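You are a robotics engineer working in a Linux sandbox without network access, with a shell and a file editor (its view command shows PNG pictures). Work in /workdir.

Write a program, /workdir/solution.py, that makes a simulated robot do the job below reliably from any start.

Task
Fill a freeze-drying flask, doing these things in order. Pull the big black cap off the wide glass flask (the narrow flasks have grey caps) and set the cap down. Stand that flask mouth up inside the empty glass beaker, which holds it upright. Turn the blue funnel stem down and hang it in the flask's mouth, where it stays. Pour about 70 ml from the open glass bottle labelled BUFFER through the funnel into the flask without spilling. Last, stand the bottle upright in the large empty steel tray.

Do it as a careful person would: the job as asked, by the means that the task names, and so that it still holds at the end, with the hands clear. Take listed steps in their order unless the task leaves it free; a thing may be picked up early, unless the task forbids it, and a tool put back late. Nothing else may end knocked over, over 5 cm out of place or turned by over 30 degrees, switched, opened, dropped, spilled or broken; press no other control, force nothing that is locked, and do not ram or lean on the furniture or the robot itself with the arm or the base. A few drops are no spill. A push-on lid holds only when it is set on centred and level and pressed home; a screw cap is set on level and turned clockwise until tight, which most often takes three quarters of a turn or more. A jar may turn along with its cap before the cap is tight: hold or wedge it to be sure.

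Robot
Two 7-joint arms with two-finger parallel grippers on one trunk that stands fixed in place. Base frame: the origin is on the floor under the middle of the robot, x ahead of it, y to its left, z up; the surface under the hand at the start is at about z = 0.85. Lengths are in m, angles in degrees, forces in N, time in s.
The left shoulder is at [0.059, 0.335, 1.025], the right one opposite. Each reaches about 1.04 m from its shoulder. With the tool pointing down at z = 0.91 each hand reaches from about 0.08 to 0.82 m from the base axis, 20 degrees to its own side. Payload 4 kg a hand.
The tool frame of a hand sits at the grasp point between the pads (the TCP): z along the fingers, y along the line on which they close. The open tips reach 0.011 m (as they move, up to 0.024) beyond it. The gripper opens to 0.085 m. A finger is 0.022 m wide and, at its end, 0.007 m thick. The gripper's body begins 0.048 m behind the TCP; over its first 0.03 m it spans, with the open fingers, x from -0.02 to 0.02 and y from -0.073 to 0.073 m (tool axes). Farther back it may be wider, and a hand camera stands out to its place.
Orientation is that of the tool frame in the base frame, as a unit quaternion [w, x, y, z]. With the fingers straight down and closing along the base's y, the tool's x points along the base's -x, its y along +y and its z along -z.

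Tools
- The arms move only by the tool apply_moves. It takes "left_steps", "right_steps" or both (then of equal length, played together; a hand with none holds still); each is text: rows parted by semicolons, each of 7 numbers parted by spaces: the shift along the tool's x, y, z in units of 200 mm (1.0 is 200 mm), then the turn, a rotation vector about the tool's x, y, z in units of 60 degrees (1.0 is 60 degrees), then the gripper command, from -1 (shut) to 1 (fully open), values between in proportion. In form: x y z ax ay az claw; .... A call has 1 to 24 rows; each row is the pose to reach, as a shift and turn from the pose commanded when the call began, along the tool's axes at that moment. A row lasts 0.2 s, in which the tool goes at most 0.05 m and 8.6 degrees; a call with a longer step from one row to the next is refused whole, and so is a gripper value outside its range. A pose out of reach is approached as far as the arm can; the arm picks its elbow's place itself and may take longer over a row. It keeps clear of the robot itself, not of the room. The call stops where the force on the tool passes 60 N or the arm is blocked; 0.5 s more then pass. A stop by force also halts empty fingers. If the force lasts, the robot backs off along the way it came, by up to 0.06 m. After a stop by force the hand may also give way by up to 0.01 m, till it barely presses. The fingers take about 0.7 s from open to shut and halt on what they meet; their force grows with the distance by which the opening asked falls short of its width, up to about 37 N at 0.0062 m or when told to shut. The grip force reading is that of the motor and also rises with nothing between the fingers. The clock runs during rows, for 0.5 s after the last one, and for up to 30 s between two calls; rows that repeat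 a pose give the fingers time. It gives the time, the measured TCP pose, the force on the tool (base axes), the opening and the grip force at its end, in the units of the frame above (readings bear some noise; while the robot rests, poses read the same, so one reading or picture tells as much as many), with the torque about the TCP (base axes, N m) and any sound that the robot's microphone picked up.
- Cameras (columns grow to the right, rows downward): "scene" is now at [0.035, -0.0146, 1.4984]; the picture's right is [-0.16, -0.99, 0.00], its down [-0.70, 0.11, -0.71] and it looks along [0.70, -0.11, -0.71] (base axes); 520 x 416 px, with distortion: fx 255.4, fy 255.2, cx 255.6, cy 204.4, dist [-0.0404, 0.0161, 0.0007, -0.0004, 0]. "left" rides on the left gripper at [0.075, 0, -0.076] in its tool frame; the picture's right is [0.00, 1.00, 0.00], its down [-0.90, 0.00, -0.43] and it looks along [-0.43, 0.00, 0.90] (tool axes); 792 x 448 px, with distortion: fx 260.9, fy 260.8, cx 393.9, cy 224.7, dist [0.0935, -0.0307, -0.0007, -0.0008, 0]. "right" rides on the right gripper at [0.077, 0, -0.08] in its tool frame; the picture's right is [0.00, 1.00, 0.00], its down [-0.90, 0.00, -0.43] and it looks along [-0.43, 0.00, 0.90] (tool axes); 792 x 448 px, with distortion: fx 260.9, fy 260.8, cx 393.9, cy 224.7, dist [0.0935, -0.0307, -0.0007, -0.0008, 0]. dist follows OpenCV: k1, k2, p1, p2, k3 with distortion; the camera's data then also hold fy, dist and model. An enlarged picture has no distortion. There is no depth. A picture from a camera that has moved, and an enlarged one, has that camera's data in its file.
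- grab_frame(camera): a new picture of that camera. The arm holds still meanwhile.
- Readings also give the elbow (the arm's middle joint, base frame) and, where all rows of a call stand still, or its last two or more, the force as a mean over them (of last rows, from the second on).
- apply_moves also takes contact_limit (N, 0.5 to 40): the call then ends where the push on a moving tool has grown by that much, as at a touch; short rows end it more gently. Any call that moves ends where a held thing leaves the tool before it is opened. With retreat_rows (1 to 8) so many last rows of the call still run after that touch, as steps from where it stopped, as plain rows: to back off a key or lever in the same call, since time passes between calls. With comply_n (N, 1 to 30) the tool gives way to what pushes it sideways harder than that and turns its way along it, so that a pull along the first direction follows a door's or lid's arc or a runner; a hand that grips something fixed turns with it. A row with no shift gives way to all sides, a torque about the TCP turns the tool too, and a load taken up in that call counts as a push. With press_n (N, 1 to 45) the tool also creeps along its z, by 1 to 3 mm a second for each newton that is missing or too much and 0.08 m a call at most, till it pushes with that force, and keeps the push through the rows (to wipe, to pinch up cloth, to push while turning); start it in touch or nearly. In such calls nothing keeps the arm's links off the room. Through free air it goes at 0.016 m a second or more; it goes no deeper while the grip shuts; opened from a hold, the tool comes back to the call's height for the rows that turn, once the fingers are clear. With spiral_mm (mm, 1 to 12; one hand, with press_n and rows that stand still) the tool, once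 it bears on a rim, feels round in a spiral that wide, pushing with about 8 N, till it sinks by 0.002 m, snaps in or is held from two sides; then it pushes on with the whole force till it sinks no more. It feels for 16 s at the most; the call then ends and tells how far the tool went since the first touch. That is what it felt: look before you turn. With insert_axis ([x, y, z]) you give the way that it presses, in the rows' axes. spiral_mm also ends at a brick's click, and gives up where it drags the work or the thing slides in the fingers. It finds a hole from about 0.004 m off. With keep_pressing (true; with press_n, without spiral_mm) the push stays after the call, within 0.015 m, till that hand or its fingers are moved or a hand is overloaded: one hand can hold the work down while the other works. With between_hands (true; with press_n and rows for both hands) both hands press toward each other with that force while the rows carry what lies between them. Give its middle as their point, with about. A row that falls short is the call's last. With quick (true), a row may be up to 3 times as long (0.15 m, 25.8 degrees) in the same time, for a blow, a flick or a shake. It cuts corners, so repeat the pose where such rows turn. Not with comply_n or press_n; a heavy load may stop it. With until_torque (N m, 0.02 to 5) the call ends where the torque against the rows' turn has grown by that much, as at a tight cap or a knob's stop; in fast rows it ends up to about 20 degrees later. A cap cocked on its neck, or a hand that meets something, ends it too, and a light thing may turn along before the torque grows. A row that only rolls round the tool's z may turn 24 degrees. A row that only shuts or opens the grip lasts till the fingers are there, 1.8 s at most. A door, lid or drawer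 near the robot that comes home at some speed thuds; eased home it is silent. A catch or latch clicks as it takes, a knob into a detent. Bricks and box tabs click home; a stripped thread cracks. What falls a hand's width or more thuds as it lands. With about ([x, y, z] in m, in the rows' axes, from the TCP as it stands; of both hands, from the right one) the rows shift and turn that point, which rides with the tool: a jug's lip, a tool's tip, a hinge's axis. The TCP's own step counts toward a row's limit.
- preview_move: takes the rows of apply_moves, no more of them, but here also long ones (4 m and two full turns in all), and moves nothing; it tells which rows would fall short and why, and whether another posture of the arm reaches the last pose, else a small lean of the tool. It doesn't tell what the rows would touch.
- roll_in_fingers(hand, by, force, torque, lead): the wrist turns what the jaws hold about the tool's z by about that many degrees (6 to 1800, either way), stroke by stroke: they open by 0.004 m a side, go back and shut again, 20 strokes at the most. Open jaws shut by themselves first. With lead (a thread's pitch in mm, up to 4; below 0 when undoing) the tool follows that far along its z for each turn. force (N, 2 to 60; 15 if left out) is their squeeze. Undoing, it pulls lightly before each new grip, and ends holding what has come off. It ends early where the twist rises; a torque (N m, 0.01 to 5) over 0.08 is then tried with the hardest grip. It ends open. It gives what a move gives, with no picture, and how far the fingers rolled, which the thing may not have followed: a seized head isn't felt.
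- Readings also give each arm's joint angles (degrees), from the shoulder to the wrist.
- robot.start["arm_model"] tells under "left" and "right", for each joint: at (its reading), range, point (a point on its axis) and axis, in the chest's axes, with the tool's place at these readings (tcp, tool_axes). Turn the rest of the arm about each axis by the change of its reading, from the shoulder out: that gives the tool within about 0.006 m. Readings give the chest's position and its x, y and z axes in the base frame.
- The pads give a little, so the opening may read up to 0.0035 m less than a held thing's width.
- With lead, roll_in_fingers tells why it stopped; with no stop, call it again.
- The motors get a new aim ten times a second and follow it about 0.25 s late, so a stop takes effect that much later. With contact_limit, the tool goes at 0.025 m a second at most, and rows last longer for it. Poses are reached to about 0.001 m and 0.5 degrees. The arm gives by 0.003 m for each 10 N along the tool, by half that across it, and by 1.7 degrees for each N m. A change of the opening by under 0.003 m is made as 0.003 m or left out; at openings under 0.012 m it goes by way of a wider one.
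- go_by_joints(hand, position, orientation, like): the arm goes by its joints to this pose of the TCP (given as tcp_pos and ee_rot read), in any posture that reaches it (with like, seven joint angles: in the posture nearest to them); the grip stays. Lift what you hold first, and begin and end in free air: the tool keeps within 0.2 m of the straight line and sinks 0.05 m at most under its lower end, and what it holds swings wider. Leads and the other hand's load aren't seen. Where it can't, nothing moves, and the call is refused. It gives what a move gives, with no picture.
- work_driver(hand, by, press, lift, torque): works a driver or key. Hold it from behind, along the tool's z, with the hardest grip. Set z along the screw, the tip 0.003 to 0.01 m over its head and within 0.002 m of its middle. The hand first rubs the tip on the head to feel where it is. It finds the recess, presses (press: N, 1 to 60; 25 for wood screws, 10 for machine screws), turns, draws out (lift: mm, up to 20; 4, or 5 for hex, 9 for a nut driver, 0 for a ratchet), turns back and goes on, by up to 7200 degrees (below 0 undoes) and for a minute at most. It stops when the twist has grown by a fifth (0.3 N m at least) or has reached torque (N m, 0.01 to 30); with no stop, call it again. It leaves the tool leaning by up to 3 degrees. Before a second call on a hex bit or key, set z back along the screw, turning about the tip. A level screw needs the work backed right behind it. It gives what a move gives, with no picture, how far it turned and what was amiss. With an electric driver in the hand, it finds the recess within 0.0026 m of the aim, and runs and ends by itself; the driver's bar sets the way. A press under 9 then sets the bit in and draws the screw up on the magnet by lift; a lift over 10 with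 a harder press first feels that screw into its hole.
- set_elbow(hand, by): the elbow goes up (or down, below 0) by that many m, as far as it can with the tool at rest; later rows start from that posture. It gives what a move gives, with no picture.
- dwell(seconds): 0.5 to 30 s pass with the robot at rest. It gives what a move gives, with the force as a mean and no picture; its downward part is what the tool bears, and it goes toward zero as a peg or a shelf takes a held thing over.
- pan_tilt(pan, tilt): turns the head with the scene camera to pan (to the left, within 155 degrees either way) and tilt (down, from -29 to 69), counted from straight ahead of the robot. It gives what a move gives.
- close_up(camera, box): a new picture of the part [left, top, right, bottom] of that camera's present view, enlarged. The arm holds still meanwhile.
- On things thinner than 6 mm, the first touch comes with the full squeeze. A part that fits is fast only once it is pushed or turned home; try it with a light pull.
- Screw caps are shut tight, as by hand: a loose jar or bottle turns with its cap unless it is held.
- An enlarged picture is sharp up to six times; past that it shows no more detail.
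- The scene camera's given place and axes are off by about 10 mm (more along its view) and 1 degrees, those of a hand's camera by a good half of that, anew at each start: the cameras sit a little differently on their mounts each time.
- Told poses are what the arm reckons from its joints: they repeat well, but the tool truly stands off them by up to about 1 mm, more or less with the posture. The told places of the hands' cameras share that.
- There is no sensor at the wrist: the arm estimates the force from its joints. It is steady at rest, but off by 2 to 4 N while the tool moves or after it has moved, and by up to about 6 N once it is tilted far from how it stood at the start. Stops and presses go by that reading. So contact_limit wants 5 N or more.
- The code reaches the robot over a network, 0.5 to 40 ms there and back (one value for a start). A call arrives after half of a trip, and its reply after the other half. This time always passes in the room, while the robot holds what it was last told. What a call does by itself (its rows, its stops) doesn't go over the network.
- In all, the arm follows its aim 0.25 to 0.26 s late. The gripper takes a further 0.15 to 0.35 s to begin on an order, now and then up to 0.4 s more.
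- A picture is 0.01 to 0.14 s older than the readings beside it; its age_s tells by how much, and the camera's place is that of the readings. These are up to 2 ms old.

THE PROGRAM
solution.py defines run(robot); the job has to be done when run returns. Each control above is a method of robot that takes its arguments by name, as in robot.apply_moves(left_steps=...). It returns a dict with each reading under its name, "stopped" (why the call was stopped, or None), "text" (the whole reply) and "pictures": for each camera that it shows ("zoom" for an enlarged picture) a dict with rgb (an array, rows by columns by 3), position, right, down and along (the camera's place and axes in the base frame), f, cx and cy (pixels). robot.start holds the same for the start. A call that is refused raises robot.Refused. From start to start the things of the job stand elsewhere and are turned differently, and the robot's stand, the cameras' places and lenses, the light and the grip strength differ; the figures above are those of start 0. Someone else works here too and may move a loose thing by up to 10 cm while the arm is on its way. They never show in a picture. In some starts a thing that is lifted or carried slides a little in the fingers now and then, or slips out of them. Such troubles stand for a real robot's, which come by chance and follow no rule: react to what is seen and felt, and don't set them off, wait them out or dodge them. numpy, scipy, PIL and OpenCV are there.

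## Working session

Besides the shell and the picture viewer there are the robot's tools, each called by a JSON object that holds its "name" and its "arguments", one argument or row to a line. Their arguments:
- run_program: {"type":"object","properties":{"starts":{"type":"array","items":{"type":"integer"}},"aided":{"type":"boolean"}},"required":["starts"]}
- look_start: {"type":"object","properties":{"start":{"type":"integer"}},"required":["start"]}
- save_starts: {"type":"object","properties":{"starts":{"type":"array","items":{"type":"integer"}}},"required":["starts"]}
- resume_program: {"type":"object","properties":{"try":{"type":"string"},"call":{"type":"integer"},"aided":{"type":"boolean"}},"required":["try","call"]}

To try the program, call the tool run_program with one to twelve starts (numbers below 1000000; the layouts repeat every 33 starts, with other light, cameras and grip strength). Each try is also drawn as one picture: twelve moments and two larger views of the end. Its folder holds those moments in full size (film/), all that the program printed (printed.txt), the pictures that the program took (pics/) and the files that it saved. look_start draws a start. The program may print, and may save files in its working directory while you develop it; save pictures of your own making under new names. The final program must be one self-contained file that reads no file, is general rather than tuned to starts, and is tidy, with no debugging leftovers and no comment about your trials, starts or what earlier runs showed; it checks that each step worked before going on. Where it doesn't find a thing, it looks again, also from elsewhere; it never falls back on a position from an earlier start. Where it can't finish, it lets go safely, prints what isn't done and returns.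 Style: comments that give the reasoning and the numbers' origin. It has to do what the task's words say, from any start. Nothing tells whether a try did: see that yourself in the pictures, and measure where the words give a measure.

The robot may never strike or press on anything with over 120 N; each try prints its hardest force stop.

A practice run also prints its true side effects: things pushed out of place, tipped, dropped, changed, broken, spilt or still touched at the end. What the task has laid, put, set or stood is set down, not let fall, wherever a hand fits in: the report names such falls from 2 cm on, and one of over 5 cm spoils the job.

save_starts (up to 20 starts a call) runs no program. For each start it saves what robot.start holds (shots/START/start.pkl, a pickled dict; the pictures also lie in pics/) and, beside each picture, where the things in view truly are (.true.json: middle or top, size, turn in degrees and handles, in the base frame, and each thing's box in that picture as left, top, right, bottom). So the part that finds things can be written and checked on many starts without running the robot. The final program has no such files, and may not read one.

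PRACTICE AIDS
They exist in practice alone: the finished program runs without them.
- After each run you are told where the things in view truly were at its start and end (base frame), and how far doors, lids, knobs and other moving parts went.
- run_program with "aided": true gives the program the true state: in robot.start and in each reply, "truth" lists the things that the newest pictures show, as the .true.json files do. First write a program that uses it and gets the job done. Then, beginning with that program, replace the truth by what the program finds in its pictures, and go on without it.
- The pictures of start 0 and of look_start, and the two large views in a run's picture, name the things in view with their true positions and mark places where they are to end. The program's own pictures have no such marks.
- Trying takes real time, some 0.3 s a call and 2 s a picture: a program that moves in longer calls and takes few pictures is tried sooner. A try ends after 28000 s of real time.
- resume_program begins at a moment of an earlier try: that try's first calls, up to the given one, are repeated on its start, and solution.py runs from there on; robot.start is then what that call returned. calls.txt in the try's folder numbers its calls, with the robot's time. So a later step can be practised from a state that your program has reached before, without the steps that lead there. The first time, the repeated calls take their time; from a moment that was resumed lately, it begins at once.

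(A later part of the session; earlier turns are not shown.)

```bash
cd /workdir && cat src/p3.py
```

```text
# ---------------------------------------------------------------- pictures

class View:
    """A hand camera's picture, with the camera's pose and the parts that the hands cover."""

    def __init__(self, picture, tool_pose, mount, hands):
        u, _, vt = np.linalg.svd(np.column_stack([picture[k] for k in ('right', 'down', 'along')]))
        self.told, self.tool = pose(picture['position'], u @ vt), tool_pose
        self.focal = np.array([picture['f'], picture.get('fy', picture['f'])], float)
        self.centre = np.array([picture['cx'], picture['cy']], float)
        self.distortion = np.array(picture.get('dist', np.zeros(5)), float)
        self.rgb, self.hands = np.ascontiguousarray(picture['rgb']), hands
        # Logarithms make contrasts independent of brightness and colour cast; the 12 tames
        # the grain in black parts.
        red, green, blue = np.moveaxis(np.log(self.rgb.astype(np.float32) + 12), 2, 0)
        self.layers = {'grey': (red + green + blue) / 3, 'blue': blue - (red + green) / 2,
                       'brown': red - green}
        self.set_mount(mount)

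    def set_mount(self, mount):
        self.pose = self.told @ nudge(mount)
        h, w = self.rgb.shape[:2]
        grid = np.mgrid[1.5:h:4, 1.5:w:4][::-1].transpose(1, 2, 0)
        to_balls = self.hands.middles - self.eye
        far = np.linalg.norm(to_balls, axis=1)
        seen = far > self.hands.radii + 0.02          # not the camera's own housing and stalk
        edge = np.sqrt(1 - (1.15 * self.hands.radii[seen] / far[seen]) ** 2)
        covered = (self.rays(grid.reshape(-1, 2)) @ unit(to_balls[seen]).T > edge).any(1)
        free = cv2.morphologyEx((~covered).reshape(grid.shape[:2]).astype(np.uint8),
                                cv2.MORPH_OPEN, np.ones((7, 7), np.uint8))
        self.layers['free'] = cv2.resize(free, (w, h), interpolation=cv2.INTER_NEAREST).astype(np.float32)

    @property
    def eye(self):
        return self.pose[:3, 3]

    def on_hand(self):
        """The same view with the tool frame as its base frame."""
        view = copy.copy(self)
        view.pose = inverse(self.tool) @ self.pose
        return view

    def pixels(self, points):
        local = (np.asarray(points) - self.eye) @ self.pose[:3, :3]
        depth = np.maximum(local[..., 2], 1e-3)
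        x, y = local[..., 0] / depth, local[..., 1] / depth
        k1, k2, p1, p2, k3 = self.distortion
        r2 = np.minimum(x * x + y * y, 3.2)           # the lens model holds only inside the picture
        bulge = 1 + r2 * (k1 + r2 * (k2 + r2 * k3))
        return np.stack([x * bulge + 2 * p1 * x * y + p2 * (r2 + 2 * x * x),
                         y * bulge + 2 * p2 * x * y + p1 * (r2 + 2 * y * y)], -1) * self.focal + self.centre

    def bearings(self, pixels):
        """Unit rays through pixels, in the camera's own axes."""
        K = np.diag([*self.focal, 1.0])
        K[:2, 2] = self.centre
        flat = cv2.undistortPointsIter(np.asarray(pixels, float).reshape(-1, 1, 2), K, self.distortion,
                                       None, None, (cv2.TERM_CRITERIA_COUNT, 12, 0)).reshape(-1, 2)
        return unit(np.column_stack([flat, np.ones(len(flat))]))

    def rays(self, pixels):
        return self.bearings(pixels) @ self.pose[:3, :3].T

    def sample(self, layer, pixels):
        """A layer's values at pixels (n, m, 2); 'free' is 0 outside the picture."""
        border = cv2.BORDER_CONSTANT if layer == 'free' else cv2.BORDER_REPLICATE
        return cv2.remap(self.layers[layer], np.clip(pixels, -9999, 9999).astype(np.float32), None,
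                         cv2.INTER_LINEAR, borderMode=border)

    def shows(self, points):
        return self.sample('free', self.pixels(np.reshape(points, (1, -1, 3))))[0] > 0.99


# ---------------------------------------------------------------- fitting outlines

# The kinds of line that things show in a picture: the layer to read, and the contrast
# (a difference of logarithms) that counts as half sure.
KINDS = {'rim': ('grey', 0.12),       # a thin dark line, as the cut edge of glass
         'dark': ('grey', 0.30),      # darker inside than outside
         'blue': ('blue', 0.25),      # bluer inside
         'brown': ('brown', 0.05),    # redder inside
         'edge': ('grey', 0.10)}      # any step, as at the side of glass or steel


def evidence(kind, inside, on, outside):
    """The contrast that three samples across a line give for that kind of line."""
    contrast = {'rim': lambda: np.minimum(inside, outside) - on, 'dark': lambda: outside - inside,
                'edge': lambda: abs(outside - inside)}.get(kind, lambda: inside - outside)()
    return np.maximum(contrast, 0)


class Lines:
    """Lines fixed on a thing, as points with tangents and outward directions."""

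    def __init__(self, kind, points, tangents, outward, width=0.0):
        self.kind, self.width = kind, width
        self.marks = np.array(points, float), unit(tangents), unit(outward)

    def seen_from(self, eye):
        return self.marks


def circle(count):
    angles = np.linspace(0, 2 * np.pi, count, endpoint=False)
    return np.column_stack([np.cos(angles), np.sin(angles), np.zeros(count)])


def rim(radius, z, width, kind='rim'):
    out = circle(60)
    return Lines(kind, out * radius + UP * z, np.cross(UP, out), out, width)


def straight_lines(kind, segments, spacing):
    """Lines from (start, end, outward) triples."""
    points, tangents, outward = [], [], []
    for a, b, out in np.array(segments, float):
        n = max(2, round(np.linalg.norm(b - a) / spacing))
        points += [a + (b - a) * (k + 0.5) / n for k in range(n)]
        tangents += [b - a] * n
        outward += [out] * n
    return Lines(kind, points, tangents, outward)


class Outline:
    """The silhouette of a round body, given by its (radius, height) profile from foot to top."""

    def __init__(self, kind, profile, ends=(True, True)):
        self.kind, self.width, self.ends = kind, 0.0, ends
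        self.profile = np.array([(0, profile[0][1]), *profile, (0, profile[-1][1])], float)

    def seen_from(self, eye):
        away, height = max(math.hypot(*eye[:2]), 1e-6), eye[2]
        spin = turn(UP, heading_of(eye))
        runs = np.diff(self.profile, axis=0)
        normals = unit(runs[:, ::-1] * [1, -1])
        # A band of the surface faces the eye where the cosine of the azimuth, times this
        # slope, passes this offset.
        slope = normals[:, 0] * away
        offset = (normals * (self.profile[:-1] - [0, height])).sum(1)
        marks = []
        for k, (r, z) in enumerate(self.profile[:-1]):
            if abs(offset[k]) < slope[k]:                 # the band has two silhouette lines
                n = max(1, round(np.linalg.norm(runs[k]) / 0.003))
                shares = (np.arange(n)[:, None] + 0.5) / n
                for side in (1, -1):
                    out = level(side * math.degrees(math.acos(offset[k] / slope[k])))
                    along = out * runs[k, 0] + UP * runs[k, 1]
                    marks.append([out * r + UP * z + along * shares, np.tile(along, (n, 1)),
                                  np.tile(out * normals[k, 0] + UP * normals[k, 1], (n, 1))])
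            if k > 0 and (k > 1 or self.ends[0]) and (k < len(runs) - 1 or self.ends[1]):
                out = circle(max(12, round(2 * np.pi * r / 0.003)))      # a corner ring, in part
                out = out[(out[:, 0] * slope[k - 1] > offset[k - 1]) != (out[:, 0] * slope[k] > offset[k])]
                both = normals[k - 1] + normals[k]
                marks.append([out * r + UP * z, np.cross(UP, out), out * both[0] + UP * both[1]])
        points, tangents, outward = (np.concatenate([np.zeros((0, 3))] + [m[i] for m in marks]) @ spin.T
                                     for i in range(3))
        # Keep the points beside which the sight passes the whole body.
        sight = unit(points - eye)
        across = unit(np.cross(sight, tangents))
        across *= np.sign((across * outward).sum(1))[:, None]
        ray = (points + 0.001 * across)[:, None] + sight[:, None] * np.linspace(-0.12, 0.12, 81)[:, None]
        body = np.interp(ray[..., 2], self.profile[1:-1, 1], self.profile[1:-1, 0], left=0, right=0)
        keep = ~(np.hypot(ray[..., 0], ray[..., 1]) < body).any(1)
        return points[keep], unit(tangents[keep]), across[keep]


@dataclass
class Match:
    """A fitted pose; per part of the shape, how well the pictures show it (0 to 1) and in how many views."""
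    pose: np.ndarray
    scores: np.ndarray
    cover: np.ndarray


def read_across(view, part, T, reach, masked=True):
    """Read a picture across a part's lines, up to `reach` m to either side.

    Returns the points, the change of their place in the readings per metre of shift, the
    readings as 0 to 1 for a line at each place, and the share of the part that is in view.
    """
    points, tangents, outward = part.seen_from(at(inverse(T), *view.eye))
    points, tangents, outward = carry(T, points), tangents @ T[:3, :3].T, outward @ T[:3, :3].T
    pixels = view.pixels(points)
    gain = np.stack([view.pixels(points + e * 1e-4) - pixels for e in np.eye(3)], -1) / 1e-4
    along = unit((gain @ tangents[..., None])[..., 0])
    across = along[:, ::-1] * [1, -1]
    out = np.cross(unit(points - view.eye), tangents)
    out *= np.sign((out * outward).sum(1))[:, None]
    across *= np.where(((gain @ out[..., None])[..., 0] * across).sum(1) < 0, -1, 1)[:, None]
    gain = (across[:, None] @ gain)[:, 0]
    if masked:
        keep = view.shows(points) if len(points) else np.zeros(0, bool)
    else:
        keep = ((pixels > 2) & (pixels < np.array(view.rgb.shape[1::-1]) - 3)).all(1)
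    if keep.sum() < 4:
        return None
    points, pixels, along, across, gain, outward = (
        a[keep] for a in (points, pixels, along, across, gain, outward))
    scale = np.median(np.linalg.norm(gain, axis=1))                   # pixels per metre
    half = part.width * abs((gain * outward).sum(1))[:, None] / 2     # half the line's width
    places = np.arange(-int(2 * reach * scale) - 8, int(2 * reach * scale) + 9) / 2
    layer, half_sure = KINDS[part.kind]
    slide = np.clip(0.0007 * scale, 1.0, 2.0)

    def read(extra, shifts=(-1, 0, 1)):               # averaged along the line, against grain
        line = pixels[:, None] + (places + extra)[..., None] * across[:, None]
        values = sum(view.sample(layer, line + k * slide * along[:, None]) for k in shifts) / len(shifts)
        return gaussian_filter1d(values, max(1.0, float(np.median(half))), axis=1, mode='nearest')

    contrast = evidence(part.kind, read(-half - 1.3), read(0.0), read(half + 1.3))
    if part.kind == 'edge':           # clutter has steps every way; a line has none along itself
        contrast = np.maximum(contrast - gaussian_filter1d(abs(read(0.0, (2,)) - read(0.0, (-2,))), 2), 0)
    # Strong lines count little more than clear ones, and each keeps a sharp peak.
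    peak = maximum_filter1d(contrast, 9, axis=1)
    return points, gain * 2, contrast ** 2 / ((peak + 1e-6) * (peak + half_sure)), keep.mean()


def fit(parts, T, views, spread, frame=None, masked=True):
    """Move pose T until the parts' lines lie on those of the pictures.

    `spread` gives how far T may be off, as three shifts (m) and three turns (degrees) along
    and about the axes of `frame`; by default the base axes at the thing.  The search draws
    random changes and closes in on the best, so that stray lines do not hold it.
    """
    frame = pose(T[:3, 3]) if frame is None else frame
    spread = np.concatenate([spread[:3], np.radians(spread[3:])])
    total, start = np.zeros(6), T
    for share in (1.0, 0.3, 0.1, 0.0):
        rows, tables, owners, cover = [], [], [], np.zeros(len(parts))
        for view, (number, part) in itertools.product(views, enumerate(parts)):
            reach = 2.5 * share * (spread[:3].max() + 0.08 * spread[3:].max())
            found = read_across(view, part, T, reach, masked)
            if found:
                points, gain, table, seen = found
                rows.append(np.hstack([gain @ frame[:3, :3],
                                       np.cross(points - frame[:3, 3], gain) @ frame[:3, :3]]) * spread)
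                tables.append(table)
                owners += [number] * len(points)
                cover[number] += seen
        if not rows:
            return Match(T, np.zeros(len(parts)), cover)
        middle = max(t.shape[1] for t in tables) // 2 + 1
        table = np.vstack([np.pad(t, ((0, 0), (middle - t.shape[1] // 2,) * 2)) for t in tables])
        rows, every = np.vstack(rows), np.arange(len(table))
        if share == 0:
            best = table[:, middle - 2:middle + 3].max(1)             # within a pixel
            counts = np.bincount(owners, minlength=len(parts))
            return Match(T, np.bincount(owners, best, len(parts)) / np.maximum(counts, 1), cover)
        mean, scatter = np.zeros(6), np.eye(6) * share ** 2
        for _ in range(12):
            draws = RANDOM.multivariate_normal(mean, scatter, 300, method='cholesky')
            places = draws @ rows.T
            blurred = cv2.GaussianBlur(table, (0, 0), max(0.8, 0.3 * np.median(places.std(0))), sigmaY=0.01)
            blurred /= max(blurred.max(), 1e-6)
            worth = blurred[every, np.clip(np.rint(places).astype(int) + middle, 0, 2 * middle)].sum(1)
            elite = draws[np.argsort(1.5 * ((draws + total) ** 2).sum(1) - worth)[:36]]
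            mean, scatter = elite.mean(0), 0.8 * np.cov(elite.T) + 0.2 * scatter
        total += mean
        T = frame @ nudge(total * spread) @ inverse(frame) @ start


def search(part, rest, views, turns=(0,), around=None, count=4):
    """Likely poses of a thing that lies as at pose `rest`, but elsewhere on the bench and turned.

    The pictures are laid onto the level plane through the part, in cells of 2 mm, and the part's
    lines as seen from above are tried at every cell.
    """
    low, high = ((0.2, -0.68), (1.04, 0.68)) if around is None else (around[:2] - 0.22, around[:2] + 0.22)
    cell, ways = 0.002, 24
    points, _, outward = part.seen_from(at(inverse(rest), 0, 0, 30))
    points, outward = carry(rest, points), outward @ rest[:3, :3].T
    grid = np.mgrid[low[0]:high[0]:cell, low[1]:high[1]:cell].transpose(1, 2, 0)
    plane = np.dstack([grid, np.full(grid.shape[:2], points[:, 2].mean())])
    layer, half_sure = KINDS[part.kind]
    maps, weight = np.zeros((ways, *grid.shape[:2]), np.float32), np.full(grid.shape[:2], 0.5, np.float32)
    for view in views:
        pixels = view.pixels(plane)
        values = view.sample(layer, pixels)
        free = cv2.erode(view.sample('free', pixels), np.ones((5, 5)))
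        weight += free
        for k, (dx, dy, _) in enumerate(circle(ways) * 1.8):
            inside, outside = (cv2.warpAffine(values, np.array([[1, 0, s * dy], [0, 1, s * dx]]),
                                              values.shape[::-1]) for s in (1, -1))
            contrast = evidence(part.kind, inside, values, outside)
            maps[k] += cv2.dilate(contrast / (contrast + half_sure), np.ones((2, 2))) * free
    maps -= np.roll(maps, ways // 4, 0)               # as much across as along is clutter
    margin = math.ceil(np.hypot(points[:, 0], points[:, 1]).max() / cell) + 1
    maps = np.pad(maps / weight, ((0, 0), (margin, margin), (margin, margin)))
    best, best_turn = np.zeros_like(weight), np.zeros_like(weight)
    for degrees in turns:
        R = turn(UP, degrees)
        score = np.zeros_like(weight)
        for (i, j, _), out in zip(np.rint(points @ R.T / cell).astype(int) + margin, outward @ R.T):
            score += maps[round(heading_of(out) * ways / 360) % ways, i:i + len(score), j:j + score.shape[1]]
        best_turn[score > best] = degrees
        best = np.maximum(best, score)
    poses = []
    for _ in range(count):
        i, j = np.unravel_index(best.argmax(), best.shape)
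        poses.append(pose([*grid[i, j], 0], turn(UP, best_turn[i, j])) @ rest)
        best[max(i - 8, 0):i + 9, max(j - 8, 0):j + 9] = 0
    return poses


# ---------------------------------------------------------------- the cameras' true places

def pad_edges(gap):
    """The edges of the open finger pads that the hand's own camera sees, in the tool frame."""
    segments = []
    for s in (1, -1):
        face, near, far = s * gap / 2, s * (gap / 2 + 0.0012), s * (gap / 2 + 0.006)
        segments += [((0.011, near, 0.0070), (0.011, far, 0.0070), (1, 0, 1)),          # tip, upper side
                     ((0.006, face, 0.0107), (-0.006, face, 0.0107), (0, -s, 1)),       # tip, inner side
                     ((-0.011, face, 0.005), (-0.011, face, -0.022), (-1, -s, 0)),      # lower edge
                     ((0.011, near, 0.004), (0.011, near, -0.024), (0, s, 0)),          # rubber to metal
                     ((0.011, near, -0.0268), (0.011, far, -0.0268), (1, 0, 1))]        # rear end
    return straight_lines('dark', segments, 0.0015)


def measure_mount(views, gap):
    """Shift and turn of a hand camera off its told place, from views taken with open fingers.

    The rays to one mark from two views must lie in a plane with the line between the two
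    camera places.  That gives the turn well but the shift only to 2 mm, which the sight of
    the hand's own pads then narrows down.
    """
    sift = cv2.SIFT_create(2500, contrastThreshold=0.012, enable_precise_upscale=True)
    marks = []
    for view in views:
        mask = cv2.erode(view.layers['free'].astype(np.uint8), np.ones((21, 21), np.uint8))
        points, looks = sift.detectAndCompute(cv2.cvtColor(view.rgb, cv2.COLOR_RGB2GRAY), mask)
        marks.append((view.bearings([p.pt for p in points]), looks))
    index, bearings = [], []
    for i, j in itertools.combinations(range(len(views)), 2):
        for best, second in cv2.BFMatcher().knnMatch(marks[i][1], marks[j][1], k=2):
            if best.distance < 0.75 * second.distance:
                index.append((i, j))
                bearings.append((marks[i][0][best.queryIdx], marks[j][0][best.trainIdx]))
    if len(index) < 40:
        raise Trouble('too few marks in view to measure the camera')
    told, bearings = np.array([v.told for v in views])[np.array(index)], np.array(bearings)
    in_tool = inverse(views[0].tool) @ views[0].told
    pads = None                       # where the camera sees the middle between the pads

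    def misses(mount, keep=slice(None)):              # in pixels
        cameras = told[keep] @ nudge(mount)
        rays = (cameras[..., :3, :3] @ bearings[keep][..., None])[..., 0]
        normals = np.cross(unit(cameras[:, :1, :3, 3] - cameras[:, 1:, :3, 3]), rays)
        return views[0].focal[0] * (normals[:, 0] * rays[:, 1]).sum(1) / np.sqrt((normals ** 2).sum((1, 2)))

    def pulls(mount):                 # a weak one to the told place; 0.1 mm at the pads counts as 0.3 pixels
        at_pads = np.zeros(3) if pads is None else at(in_tool @ nudge(mount), *pads) / 0.0001
        return 0.3 * np.concatenate([mount / spread, at_pads])

    mount, spread = np.zeros(6), np.array([0.02] * 3 + [0.03] * 3)
    for limit, with_pads in ((20, False), (6, False), (2, False), (2, True), (1.2, True)):
        keep = abs(misses(mount)) < limit
        if with_pads:
            for view in views:
                view.set_mount(mount)
            match = fit([pad_edges(gap)], pose(), [v.on_hand() for v in views],
                        [0.003] * 3 + [0] * 3, masked=False)
            if match.scores[0] > 0.3:
                pads = at(inverse(in_tool @ nudge(mount)), *match.pose[:3, 3])
        # The logarithm keeps wrong matches from pulling hard.
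        mount = least_squares(
            lambda m: np.concatenate([np.sign(e := misses(m, keep)) * limit / 3
                                      * np.sqrt(np.log1p((3 * e / limit) ** 2)), pulls(m)]),
            mount, x_scale=spread).x
    for view in views:
        view.set_mount(mount)
    return mount
```

```bash
cd /workdir && cat src/p4.py src/p5.py
```

```text
# ---------------------------------------------------------------- the things

@dataclass
class Shape:
    """What a thing looks like and takes up.  Its z is its axis and its origin its foot."""
    parts: list                       # lines to fit; the first is the one to search for
    balls: np.ndarray                 # x, y, z, radius
    radius: float
    height: float
    most_lean: float = 180.0          # while it is carried


def beads(*rows):
    return np.array([(0, 0, z, r) for r, z in rows])


def hoop(radius, z, ball, count):
    return np.column_stack([circle(count) * radius + UP * z, np.full(count, ball)])


# Profiles are (radius, height), read off enlarged pictures of the things.
FLASK_SIDE = [(0.017, 0.0), (0.0235, 0.004), (0.028, 0.011), (0.0295, 0.020), (0.0295, 0.097)]
CAP_SIDE = [(0.0345, 0.0), (0.0345, 0.0195), (0.018, 0.0205), (0.018, 0.054)]
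CAP_SEAT = 0.108                      # height of the cap's lower edge on the flask

FLASK = Shape([rim(0.0248, 0.119, 0.002), Outline('edge', FLASK_SIDE, (True, False))],
              beads((0.0295, 0.026), (0.0295, 0.05), (0.0295, 0.075), (0.028, 0.1)), 0.0295, 0.119)
CAP = Shape([Outline('dark', CAP_SIDE)],
            np.vstack([hoop(0.023, 0.011, 0.013, 8), beads((0.019, 0.038))]), 0.0345, 0.054)
CAPPED_FLASK = Shape([Outline('dark', [(r, z + CAP_SEAT) for r, z in CAP_SIDE]), FLASK.parts[1]],
                     np.vstack([FLASK.balls, CAP.balls + [0, 0, CAP_SEAT, 0]]), 0.0345, 0.162)
BEAKER = Shape([rim(0.0347, 0.095, 0.002), Outline('edge', [(0.0355, 0.003), (0.0355, 0.09)], (False, False))],
               beads(), 0.039, 0.095)
FUNNEL = Shape([Outline('blue', [(0.0575, 0.0), (0.0575, 0.004), (0.0085, 0.07), (0.006, 0.125)])],
               np.vstack([hoop(0.05, 0.006, 0.01, 14), [[0.068, 0, 0.002, 0.012]],
                          beads((0.032, 0.022), (0.018, 0.05), (0.01, 0.08), (0.009, 0.1), (0.008, 0.118))]),
               0.0575, 0.125)
BOTTLE = Shape([rim(0.017, 0.136, 0.003),
                Outline('edge', [(0.035, 0.005), (0.035, 0.085), (0.0185, 0.112), (0.0185, 0.134)], (False, False))],
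               np.vstack([hoop(0.022, 0.012, 0.014, 8),
                          beads((0.035, 0.04), (0.035, 0.06), (0.035, 0.078), (0.0195, 0.12))]),
               0.035, 0.136, most_lean=25.0)
TRAY = Shape([straight_lines('edge', [
    *(((s * 0.1035, -0.05, 0.021), (s * 0.1035, 0.05, 0.021), (s, 0, 0)) for s in (1, -1)),
    *(((-0.09, s * 0.0635, 0.021), (0.09, s * 0.0635, 0.021), (0, s, 0)) for s in (1, -1))], 0.007)],
    beads(), 0.12, 0.022)
# The near right corner of the cardboard sheet that is taped to the bench.
SHEET = Shape([straight_lines('brown', [((0, 0.01, 0), (0, 0.25, 0), (-1, 0, 0)),
                                        ((0.01, 0, 0), (0.25, 0, 0), (0, -1, 0))], 0.008)], beads(), 0, 0.004)


@dataclass(eq=False)
class Thing:
    name: str
    shape: Shape
    rest: np.ndarray                  # how it lies on the bench, at x = y = 0 and not turned
    turns: tuple = (0,)               # the turns about the vertical that look different
    sure: float = 0.35                # the least score of its first part that counts as seen
    pose: np.ndarray = None

    @property
    def place(self):
        return self.pose[:3, 3]

    @property
    def axis(self):
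        return self.pose[:3, 2]

    def solid(self):
        if len(self.shape.balls) == 0:
            return Column(self.place, self.shape.radius, self.place[2] + self.shape.height)
        return Balls(carry(self.pose, self.shape.balls[:, :3]), self.shape.balls[:, 3])

    def seen(self, match):
        return match.cover[0] > 0.45 and match.scores[0] > self.sure

    def settle(self, T, views, off=0.005):
        """Fit it near T as it lies on the bench; the cardboard adds up to 4 mm of height."""
        middle = pose(at(T, 0, 0, self.shape.height / 2))
        return fit(self.shape.parts, T, views, [off, off, 0.001, 0, 0, 4 * (len(self.turns) > 1)], middle)

    def find(self, views, around=None):
        """Search the views for it; tells whether it was found."""
        matches = [self.settle(T, views) for T in search(self.shape.parts[0], self.rest, views, self.turns, around)]
        matches = [m for m in matches if self.seen(m)]
        if matches:
            self.adopt(max(matches, key=lambda m: 2 * m.scores[0] + m.scores[1:].sum()).pose, views)
        return bool(matches)

    def adopt(self, T, views):
        """Take a fitted pose.  The funnel's is spun so that its x points at the tab."""
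        if self.shape is FUNNEL:
            blue = np.zeros(72)
            for view in views:
                tab = view.pixels(carry(T, np.concatenate([circle(72) * r for r in (0.064, 0.071)])))[None]
                share = np.clip(view.sample('blue', tab) / 0.5, 0, 1) * view.sample('free', tab)
                behind = covers_cone(T, view.eye, np.concatenate([circle(72) * r for r in (0.064, 0.071)]))
                blue += (share[0] * ~behind).reshape(2, 72).min(0)
            blue = gaussian_filter1d(blue, 1.5, mode='wrap')
            if blue.max() > np.median(blue) + 0.3:
                T = T @ pose(axes=turn(UP, 5.0 * blue.argmax()))
        self.pose = T


def covers_cone(T, eye, points):
    """Whether the sight of points, given in a funnel's frame, is in line with its body."""
    sight = unit(points - at(inverse(T), *eye))
    ray = points[:, None] + sight[:, None] * np.linspace(-0.16, 0.16, 161)[:, None]
    profile = FUNNEL.parts[0].profile[1:-1]
    body = np.interp(ray[..., 2], profile[:, 1], profile[:, 0] + 0.003, left=0, right=0)
    return (np.hypot(ray[..., 0], ray[..., 1]) < body).any(1)


# ---------------------------------------------------------------- the work cell

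def camera_at(target, heading, elevation, distance):
    """The tool pose whose camera sees a target from this way and this far, clear of the fingers.

    The camera looks 25.5 degrees toward the fingers; the target is put 12 degrees off its axis.
    """
    axes = tool(heading, elevation - 13.5)
    return pose(target - distance * tool(heading, elevation)[:, 2] - axes @ [0.077, 0, -0.08], axes)


# Looks over the bench as (x, y, heading, elevation, distance).  Together they cover all that
# the arms reach, each place from two or more sides, and turn each camera enough to measure it.
SURVEY = {'left': [(0.50, 0.32, 0, 70, 0.44), (0.52, 0.08, -25, 70, 0.42), (0.66, 0.10, -80, 58, 0.38),
                   (0.74, 0.12, -45, 85, 0.36), (0.78, 0.12, -15, 50, 0.42), (0.74, 0.16, 30, 68, 0.38)],
          'right': [(0.50, -0.42, 0, 72, 0.44), (0.52, -0.16, 25, 70, 0.42), (0.66, 0.04, 65, 52, 0.42),
                    (0.76, 0.0, 30, 66, 0.38), (0.74, -0.08, -15, 62, 0.40), (0.68, -0.30, -12, 50, 0.45)]}
PARK = {'left': pose([0.30, 0.56, 1.22], tool(0, 60)), 'right': pose([0.30, -0.56, 1.22], tool(0, 60))}
STANDING = pose([0, 0, TABLE])
# The capped flask lies on its foot's side and its cap's skirt: its middle 35 mm up, its axis 3 degrees up.
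LYING = pose([0, 0, TABLE + 0.035], axes_of([1, 0, 0.05], UP)) @ pose([0, 0, -0.06])


class Cell:
    """The robot, the things around it, and the ways to look at them."""

    def __init__(self, robot):
        self.robot, self.readings, self.sounds = robot, robot.start, ''
        self.left, self.right = Arm(self, 'left'), Arm(self, 'right')
        self.flask = Thing('wide flask', CAPPED_FLASK, LYING, tuple(range(0, 360, 10)), 0.36)
        self.cap = Thing('black cap', CAP, STANDING)
        self.beaker = Thing('beaker', BEAKER, STANDING, sure=0.3)
        self.funnel = Thing('funnel', FUNNEL, STANDING)
        self.bottle = Thing('bottle', BOTTLE, STANDING)
        self.tray = Thing('tray', TRAY, STANDING, tuple(range(0, 180, 5)), 0.4)
        self.sheet = Thing('cardboard sheet', SHEET, pose([0, 0, TABLE + 0.004]), tuple(range(-20, 21, 2)))
        self.things = [self.flask, self.cap, self.beaker, self.funnel, self.bottle, self.tray]
        # Until the sheet is found, all far room to the sides counts as taken.
        self.furniture = [Block(((0.64, -1), (2, -0.33)), 1.27), Block(((0.72, 0.44), (2, 1)), 1.27)]
        self.clutter = None

    def note(self, reply):
        self.readings = reply
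        self.sounds += str(reply.get('heard') or '')

    def other(self, arm):
        return self.right if arm is self.left else self.left

    def placed(self):
        """The things that are known and in no hand."""
        return [t for t in self.things if t.pose is not None and t not in (self.left.load, self.right.load)]

    # ---- what is in the way

    def sky(self):
        """The height over which nothing stands, wherever it has been put: that of the bottle."""
        return TABLE + 0.14

    def overhead(self, arm):
        return [bench_up_to(self.sky() - TABLE), MAST, self.other(arm).solid(), *self.furniture,
                *(t.solid() for t in self.placed())]

    def room(self, arm, *touched, clutter=True):
        """What a low move must miss: (with all of the arm, with all but its fingers and load)."""
        solids = [MAST, self.other(arm).solid(), *self.furniture, *([self.clutter] if clutter else []),
                  *(t.solid() for t in self.placed() if t not in touched)]
        # Up to 28 mm lie the small things: the bottle's cap, the tray's wall.
        return solids, [bench_up_to(0.028), *(t.solid() for t in touched if t in self.placed())]

    # ---- looking

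    def look(self, arm, target=None, size=0.2):
        """A picture; with a target, an enlarged one of `size` m around it."""
        if target is None:
            picture = self.robot.grab_frame(camera=arm.side)['pictures'][arm.side]
        else:
            target = at(inverse(arm.pose), *target)
            limit = np.array(arm.lens.rgb.shape[1::-1])
            half = min(size / 2 * arm.lens.focal[0] / np.linalg.norm(target - arm.lens.eye), limit[1] / 2 - 1)
            middle = np.clip(arm.lens.pixels(target), half, limit - 1 - half)
            box = np.concatenate([middle - half, middle + half]).round().astype(int).tolist()
            picture = self.robot.close_up(camera=arm.side, box=box)['pictures']['zoom']
        balls = np.vstack([np.column_stack([carry(a.pose, b[:, :3]), b[:, 3]]) for a in (self.left, self.right)
                           for b in (finger_balls(a.gap), hand_balls(a.gap))])
        return View(picture, arm.pose, arm.mount, Balls(balls[:, :3], balls[:, 3]))

    def tour(self, arm):
        """Views from the survey's poses, as far as the arm gets there."""
        for x, y, *way in SURVEY[arm.side]:
            try:
                arm.go(camera_at(np.array([x, y, TABLE]), *way))
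            except Slipped:
                raise
            except Trouble:
                continue
            yield self.look(arm)

    def park(self, arm):
        if np.linalg.norm((arm.pose - PARK[arm.side])[:3, 3]) > 0.02:
            arm.go(PARK[arm.side])

    def survey(self):
        views = []
        self.park(self.right)
        for arm in (self.left, self.right):
            own = list(self.tour(arm))
            arm.mount = measure_mount(own, arm.gap)
            arm.lens = own[0].on_hand()
            views += own
            self.park(arm)
        for thing in (self.sheet, self.flask, self.beaker, self.funnel, self.bottle, self.tray):
            if not thing.find(views):
                self.hunt(thing)
        self.furnish()

    def furnish(self):
        """The dryer (body, door, handle), the carton and the small parts, measured from the sheet's corner."""
        corner = self.sheet.pose @ pose(axes=turn(UP, 4.4))
        self.furniture = [Block(((0.178, -0.65), (0.7, -0.158)), 1.22, corner),
                          Block(((0.153, -0.65), (0.2, -0.170)), 1.18, corner),
                          Block(((0.105, -0.46), (0.2, -0.385)), 1.12, corner),
                          Block(((0.21, 0.68), (0.6, 1.0)), 1.26, corner)]
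        self.clutter = Block(((0.11, 0.29), (0.7, 0.9)), TABLE + 0.06, corner)

    def hunt(self, thing):
        """Look for a thing all over the bench, with every hand that is free."""
        thing.pose = None
        free = [arm for arm in (self.left, self.right) if not arm.load]
        for arm in free:
            self.park(arm)
        for arm in free:
            found = thing.find(list(self.tour(arm)))
            self.park(arm)
            if found:
                return
        raise Trouble(f'the {thing.name} was not found')

    def confirm(self, thing, views):
        """Update a thing on the bench from new views; False if it is no longer near where it was."""
        before = at(thing.pose, 0, 0, thing.shape.height / 2)
        match = thing.settle(thing.pose, views)
        if thing.seen(match):
            thing.adopt(match.pose, views)
        elif not thing.find(views, before):
            self.hunt(thing)
            return False
        return np.linalg.norm(at(thing.pose, 0, 0, thing.shape.height / 2) - before) < 0.015

    def gauge(self, arm, views, spread=(0.005, 0.0015, 0.005, 1.5, 6, 1.5)):
        """Measure how the load sits in the fingers; tells whether the views show it.

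        The pads hold it across the gap, so it mostly slides along them or swings about y.
        """
        match = fit(arm.load.shape.parts, arm.load.pose, views, spread, arm.pose)
        if not arm.load.seen(match):
            return False
        arm.load.adopt(match.pose, views)
        arm.hold = inverse(arm.pose) @ arm.load.pose
        return True

    def watch(self, arm, target, across, elevations=(32, 42, 52)):
        """Bring an idle hand's camera to see a target past the other arm, best square to heading `across`."""
        worker = self.other(arm)
        swept = worker.solid(np.vstack([worker.ahead[::2], worker.ahead[-1:]]))
        screens = [worker.solid(worker.ahead[[0, -1]]), *self.furniture,
                   *(t.solid() for t in self.placed() if np.linalg.norm((t.place - target)[:2]) > 0.03)]
        choices = {}
        for key in itertools.product(range(-180, 180, 15), elevations, (0.30, 0.38, 0.46, 0.56)):
            sight = target - tool(*key[:2])[:, 2] * np.linspace(0.1, key[2], 12)[:, None]
            free = min(s.distance(sight).min() for s in screens)
            if free > 0.01:
                choices[key] = (1.5 * abs(level(key[0]) @ level(across)) + key[2] / 0.12
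                                + abs(key[1] - elevations[0]) / 12 + max(0.05 - free, 0) / 0.015)
        arm.reach(choices, lambda key: [camera_at(target, *key)], (self.overhead(arm) + [swept], []))
```

```bash
cd /workdir && cat src/p6.py src/dev.py mk.sh
```

```text
# ---------------------------------------------------------------- the job

TRIES = 5
FLASK_FOOT = TABLE + 0.004            # the beaker's bottom is 4 mm thick
FUNNEL_SEAT = 0.057                   # the hung funnel's rim stands this far over the flask's


def backed(T, by):
    return moved(T, -by * T[:3, 2])


class Job(Cell):

    def pick(self, arm, thing, choices, path, opening, width, clutter=True):
        """Take a thing off the bench.  `path` gives a far look, a near look and the grasp."""
        for _ in range(TRIES):
            def lifted(key):
                return [*path(key), moved(path(key)[2], UP * 0.14)]

            key = arm.reach(choices(), lifted, self.room(arm, thing, clutter=clutter), opening)
            arm.set_opening(opening)
            far = self.look(arm)
            if not self.confirm(thing, [far]):
                continue
            arm.slide(path(key)[1])
            if not self.confirm(thing, [self.look(arm)]):
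                continue
            if arm.slide(path(key)[2], feel=8) and arm.grip(thing, width):
                arm.shift(UP * 0.03, step=0.01)
                arm.rise()
                return
            arm.slide(path(key)[1])
        raise Trouble(f'the {thing.name} could not be gripped')

    def meet(self, grasp, opening, thing, width):
        """The right hand grips what the left holds.  `grasp` gives its pose and the way back from it."""
        left, right = self.left, self.right
        for _ in range(TRIES):
            def path(_):
                T, back = grasp()
                return [moved(T, back * 0.13), moved(T, back * 0.06), T]

            # The hands' places to each other are fixed by design; the room must be clear.
            right.reach({0: 0}, path, (self.overhead(right)[:2] + self.furniture, []))
            right.set_opening(opening)
            for T in (1, 2):
                if not self.gauge(left, [self.look(left), self.look(right)]):
                    break
                if not right.slide(path(0)[T], feel=8):
                    break
            else:
                if thing is not left.load:
                    thing.pose = left.load.pose @ pose([0, 0, CAP_SEAT])
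                if right.grip(thing, width):
                    return
            right.slide(path(0)[0])
        raise Trouble(f'the right hand could not take the {thing.name}')

    def set_down(self, arm, T):
        """Lower the load to a pose till it touches; tells whether that was at the right height."""
        arm.slide(moved(T, UP * 0.012), feel=6) and arm.slide(moved(T, -UP * 0.012), step=0.004, feel=5)
        return -0.011 < (arm.pose - T)[2, 3] < 0.008

    # ---- flask and cap

    def take_flask(self):
        flask = self.flask

        def path(pitch):
            # Across the flask's middle, leaning back toward its foot for reach, so that the
            # camera looks at the cap.  Under 55 degrees the palm would meet the glass.
            axes = tool(heading_of(flask.axis), pitch)
            T = backed(pose(at(flask.pose, 0, 0, 0.06), axes), np.interp(pitch, [55, 65], [0.007, 0.003]))
            return [backed(T, 0.18), backed(T, 0.07), T]

        # Open to 76 mm only: a narrow flask lies close beside it.
        self.pick(self.left, flask, lambda: {p: abs(p - 67) / 10 for p in (55, 60, 65, 70, 80, 90, 100)},
                  path, 0.076, 0.059, clutter=False)

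    def present_flask(self):
        """Hold the flask in front of the trunk, its mouth 50 degrees up toward the right hand."""
        self.park(self.right)
        pitch = angle_between(self.left.hold[:3, 2], UP) - 50
        self.left.go(pose([0.48, 0.05, 1.14], tool(-90, pitch)))

    def on_flask(self, height, back):
        """The right hand's grasp at this height of the flask, 40 degrees off its axis.

        The camera then looks along the axis, and the hand can stand the load up at pitch 50.
        """
        axis = self.flask.axis
        over = unit(UP - axis * axis[2])
        fingers = -axis * math.cos(math.radians(40)) + over * math.sin(math.radians(40))
        return pose(at(self.flask.pose, 0, 0, height) - over * back, axes_of(fingers, UP))

    def pull_cap(self):
        left, right, flask = self.left, self.right, self.flask
        self.present_flask()
        self.meet(lambda: (T := self.on_flask(0.155, 0), -T[:3, 2]), 0.06, self.cap, 0.036)
        self.sounds = ''
        right.shift(flask.axis * 0.036, step=0.004)
        flask.shape, flask.sure = FLASK, 0.25
        views = [self.look(left)]
        print('pull', self.sounds, self.gauge(left, views), self.gauge(right, views))
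        right.shift(flask.axis * 0.05)

    def put_cap(self):
        right = self.right
        spots = {(x, y): at(self.sheet.pose, x, y, 0) for x in (0.06, 0.11, 0.16, 0.21) for y in (0.07, 0.13, 0.19)}
        for _ in range(TRIES):
            def path(key):
                T = right.placing(spots[key[0]], key[1])
                return [moved(T, UP * 0.18), T]

            # Far from the bottle, so that the hand has room there later.
            choices = {(spot, heading): -min(np.linalg.norm(place - self.bottle.place), 0.3) / 0.05
                       for spot, place in spots.items() for heading in range(0, 91, 15)}
            key = right.reach(choices, path, self.room(right))
            right.slide(moved(path(key)[1], UP * 0.07))
            if self.set_down(right, path(key)[1]):
                right.release(0.06)
                right.shift(UP * 0.08)
                right.set_opening(0.085)
                return
            del spots[key[0]]
        raise Trouble('no free spot was found for the cap')

    def pass_flask(self):
        left, right = self.left, self.right
        # At the neck, so that the pads end 12 mm over the beaker's rim.
        self.meet(lambda: (self.on_flask(0.124, 0.004), self.flask.axis), 0.075, self.flask, 0.052)
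        left.release()
        left.slide(backed(left.pose, 0.11))
        self.gauge(right, [self.look(left), self.look(right)])
        left.slide(backed(left.pose, 0.05))
        self.park(left)

    def stand_flask(self):
        left, right, beaker = self.left, self.right, self.beaker
        for _ in range(TRIES):
            def path(heading):
                T = right.placing([*beaker.place[:2], beaker.place[2] + 0.004], heading)
                return [moved(T, UP * 0.17), moved(T, UP * 0.11), T]

            self.park(left)
            heading = right.reach({h: abs(h - 50) / 60 for h in range(-30, 151, 15)}, path,
                                  self.room(right, beaker))
            self.watch(left, beaker.place + UP * 0.11, heading)
            if not self.confirm(beaker, [self.look(left), self.look(right)]):
                continue
            self.gauge(right, [self.look(left, at(self.flask.pose, 0, 0, 0.06)), self.look(right)])
            right.slide(path(heading)[1])
            views = [self.look(left, beaker.place + UP * 0.12, 0.28), self.look(right)]
            if not self.confirm(beaker, views):
                continue
            self.gauge(right, views)
            right.slide(path(heading)[1])
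            if self.set_down(right, path(heading)[2]):
                right.release(0.075)
                right.shift(UP * 0.08)
                self.see_flask([self.look(left, beaker.place + UP * 0.07), self.look(right)])
                return
            right.slide(path(heading)[1])
        raise Trouble('the flask would not go into the beaker')

    def see_flask(self, views):
        """Update the flask that stands in the beaker; tells whether it is there."""
        match = fit(FLASK.parts[:1], pose(self.beaker.place + UP * 0.004), views, [0.003, 0.003, 0.001, 0, 0, 0])
        self.flask.pose = match.pose
        print('flask', match.scores, match.cover, match.pose[:3, 3])
        return self.flask.seen(match)

    # ---- funnel

    def take_funnel(self):
        funnel = self.funnel

        def choices():
            # The right hand will pinch the wall on the side of the tool's +y: the tab must be elsewhere.
            return {(heading, pitch): (90 - pitch) / 10 + 0.5 * (tool(heading, 90)[:, 1] @ funnel.pose[:3, 0])
                    for heading in range(-180, 180, 15) for pitch in (90, 75, 60)
                    if angle_between(tool(heading, 90)[:, 1], funnel.pose[:3, 0]) > 60}

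        def path(key):
            T = pose(at(funnel.pose, 0, 0, 0.102), tool(*key))
            return [moved(T, UP * 0.18), moved(T, UP * 0.07), T]

        self.park(self.right)
        self.pick(self.left, funnel, choices, path, 0.05, 0.018)

    def pass_funnel(self):
        left, right, funnel = self.left, self.right, self.funnel

        def grasp():
            # The wall on the robot's side, 6 mm in from the rim.  Between the pads it comes to
            # lie 32 degrees off the axis.
            out = unit(np.cross(UP, funnel.axis))
            wall = funnel.axis * math.cos(math.radians(32)) - out * math.sin(math.radians(32))
            return pose(at(funnel.pose, 0, 0, 0.003) + out * 0.0555 + wall * 0.006, axes_of(wall, UP)), -wall

        tilt = math.degrees(math.atan2(-left.hold[0, 2], -left.hold[2, 2]))
        left.go(pose([0.52, 0.16, 1.17], tool(-70, tilt)))
        self.meet(grasp, 0.043, funnel, 0.008)
        left.release(0.05)
        left.slide(backed(left.pose, 0.1))
        self.gauge(right, [self.look(left), self.look(right)], (0.004, 0.002, 0.004, 6, 6, 6))
        left.slide(backed(left.pose, 0.05))
        left.set_opening(0.085)
        self.park(left)

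    def hang_funnel(self):
        left, right, flask, beaker = self.left, self.right, self.flask, self.beaker
        for _ in range(TRIES):
            def path(heading):
                T = right.placing(at(flask.pose, 0, 0, FLASK.height + FUNNEL_SEAT + 0.002), heading, -UP)
                return [moved(T, UP * 0.115), moved(T, UP * 0.08), T, backed(T, 0.06)]

            self.park(left)
            heading = right.reach({h: 0 for h in range(-90, 211, 15)}, path, self.room(right, beaker, flask))
            self.watch(left, beaker.place + UP * 0.13, heading)
            views = [self.look(left), self.look(right)]
            stayed = self.confirm(beaker, views)
            if not (self.see_flask(views) and stayed):
                continue
            self.gauge(right, views, (0.004, 0.002, 0.004, 4, 6, 4))
            right.slide(path(heading)[1])
            views = [self.look(left), self.look(right)]
            stayed = self.confirm(beaker, views)
            if not (self.see_flask(views) and stayed):
                continue
            self.gauge(right, views, (0.004, 0.002, 0.004, 4, 6, 4))
            right.slide(path(heading)[1])
            right.slide(path(heading)[2], feel=5)
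            right.release(0.024)
            right.slide(backed(right.pose, 0.06), step=0.01)
            right.set_opening(0.085)
            self.see_funnel([self.look(left), self.look(right)])
            return
        raise Trouble('the funnel could not be hung')

    def see_funnel(self, views):
        seat = pose(at(self.flask.pose, 0, 0, FLASK.height))
        match = fit(FUNNEL.parts, self.funnel.pose, views, [0.003, 0.003, 0.003, 5, 5, 0], seat)
        self.funnel.adopt(match.pose, views)
        print('funnel', match.scores, match.cover, match.pose[:3, 3], angle_between(self.funnel.axis, -UP))
        return self.funnel.seen(match)

    # ---- bottle

    def take_bottle(self):
        bottle = self.bottle

        def path(key):
            # At 54 mm, near the middle of its weight, and a little short of its axis for the palm's sake.
            T = pose(at(bottle.pose, 0, 0, 0.054) - 0.003 * level(key[0]), tool(*key))
            back = level(key[0])
            return [moved(T, UP * 0.15 - back * 0.11), moved(T, UP * 0.04 - back * 0.075), T]

        self.park(self.left)
        self.pick(self.right, bottle, lambda: {(h, p): (p - 24) / 8 for h in range(-75, 166, 15) for p in (24, 30, 36)},
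                  path, 0.085, 0.07)

    def pouring(self, key, tilt):
        """The tool pose that has the bottle tilted over the funnel."""
        heading, toward, extra = key
        way = level(heading + toward)
        lip = (self.funnel.place - way * np.interp(tilt, [0, 30, 50, 70], [0.115, 0.07, 0.025, 0.018])
               + UP * (extra + np.interp(tilt, [0, 30, 50, 70, 85, 100], [0.125, 0.09, 0.064, 0.04, 0.026, 0.02])))
        upright = self.right.placing(-UP * BOTTLE.height - way * 0.0185, heading)
        return pose(lip, turn(np.cross(UP, way), tilt)) @ upright

    def pour(self):
        left, right = self.left, self.right
        choices = {(h, t, e): e / 0.01 + (90 - abs(t)) / 50 for h in range(-15, 151, 15)
                   for t in (90, 65, -65, -90) for e in (0, 0.01)}
        key = right.reach(choices, lambda k: [self.pouring(k, t) for t in (0, 30, 50, 70, 85, 104)], self.room(right))
        print('pour', key)
        target = self.flask.place + UP * 0.03
        self.watch(left, target, key[0] + key[1])
        views = [self.look(left), self.look(right)]
        self.confirm(self.beaker, views)
        self.see_flask(views)
        self.see_funnel(views)
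        self.gauge(right, views)
        right.slide(*(self.pouring(key, t) for t in (0, 15, 30, 40, 50)), degrees=4)
        self.gauge(right, [self.look(left), self.look(right)])
        self.look(left, target, 0.11)
        for tilt in (60, 66, 72, 76, 80, 83, 86, 89, 92, 95, 98):
            right.slide(self.pouring(key, tilt), degrees=1)
            self.note(self.robot.dwell(seconds=3))
            self.look(left, target, 0.11)
            if tilt in (72, 86, 98):
                self.look(right)
                self.look(left)
        self.note(self.robot.dwell(seconds=6))
        self.look(left, target, 0.11)
        right.slide(*(self.pouring(key, t) for t in (85, 70, 50, 30, 0)), degrees=4)
        self.look(left, target, 0.11)
        self.look(right)

    def put_bottle(self):
        left, right, tray = self.left, self.right, self.tray
        for _ in range(TRIES):
            def path(heading):
                T = right.placing(tray.place + UP * 0.001, heading)
                return [moved(T, UP * 0.18), moved(T, UP * 0.045), T, moved(T, UP * 0.04 - level(heading) * 0.075)]

            self.park(left)
            heading = right.reach({h: 0 for h in range(-75, 166, 15)}, path, self.room(right, tray))
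            self.watch(left, tray.place, heading, (45, 55, 35))
            if not self.confirm(tray, [self.look(left)]):
                continue
            right.slide(path(heading)[1])
            views = [self.look(left), self.look(right)]
            if not self.confirm(tray, views):
                continue
            self.gauge(right, views)
            right.slide(path(heading)[1])
            if self.set_down(right, path(heading)[2]):
                right.release()
                right.slide(path(heading)[3], step=0.01)
                self.confirm(self.bottle, [self.look(left), self.look(right)])
                return
        raise Trouble('the bottle could not be stood in the tray')


def run(robot):
    job = Job(robot)
    for step in (job.survey, job.take_flask, job.pull_cap, job.put_cap, job.pass_flask, job.stand_flask,
                 job.take_funnel, job.pass_funnel, job.hang_funnel, job.take_bottle, job.pour, job.put_bottle):
        step()
    job.park(job.left)
    job.park(job.right)


# ---- development wrapper (not part of the final program)
import pickle as _pickle, time as _time, traceback as _tb
np.set_printoptions(precision=4, suppress=True, linewidth=200)
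_LOG = []
_TRUTH = {}
class _Spy:
    def __init__(s, robot): s._r = robot; s.last = robot.start; s._t(robot.start)
    def _t(s, r):
        for t in r.get('truth') or []:
            if 'centre' in t: _TRUTH[t['name']] = t
    def __getattr__(s, k):
        f = getattr(s._r, k)
        if k in ('start', 'Refused'): return f
        def g(**kw):
            try: r = f(**kw)
            except s._r.Refused as e:
                print('  REFUSED', k, str(e)[:150]); raise
            s._t(r)
            if 'left_tcp_pos' in r: s.last = r
            _LOG.append(dict(call=k, kw=kw, reply={a: b for a, b in r.items() if a not in ('pictures', 'arm_model')},
                             pictures={a: {x: (cv2.imencode('.png', y)[1] if x == 'rgb' else y) for x, y in b.items()} for a, b in (r.get('pictures') or {}).items()}))
            if r.get('stopped') and 'contact_limit' not in kw: print('  STOPPED', len(_LOG), k, r['stopped'])
            if r.get('heard'): print('  heard', len(_LOG), r['heard'])
            return r
        return g
_run = run
def run(robot):
    t0 = _time.time(); c0 = _time.process_time()
    try: _run(_Spy(robot))
    except Exception: print(_tb.format_exc()[-1500:])
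    finally:
        _pickle.dump(_LOG, open('log.pkl', 'wb')); print('real %.0f cpu %.0f calls %d' % (_time.time() - t0, _time.process_time() - c0, len(_LOG)))
cat src/p[1-9].py > tmp/prog.py; if [ "$1" = final ]; then cp tmp/prog.py solution.py; else cat tmp/prog.py src/dev.py $1 > solution.py; fi; python -m py_compile solution.py; wc -l solution.py
```

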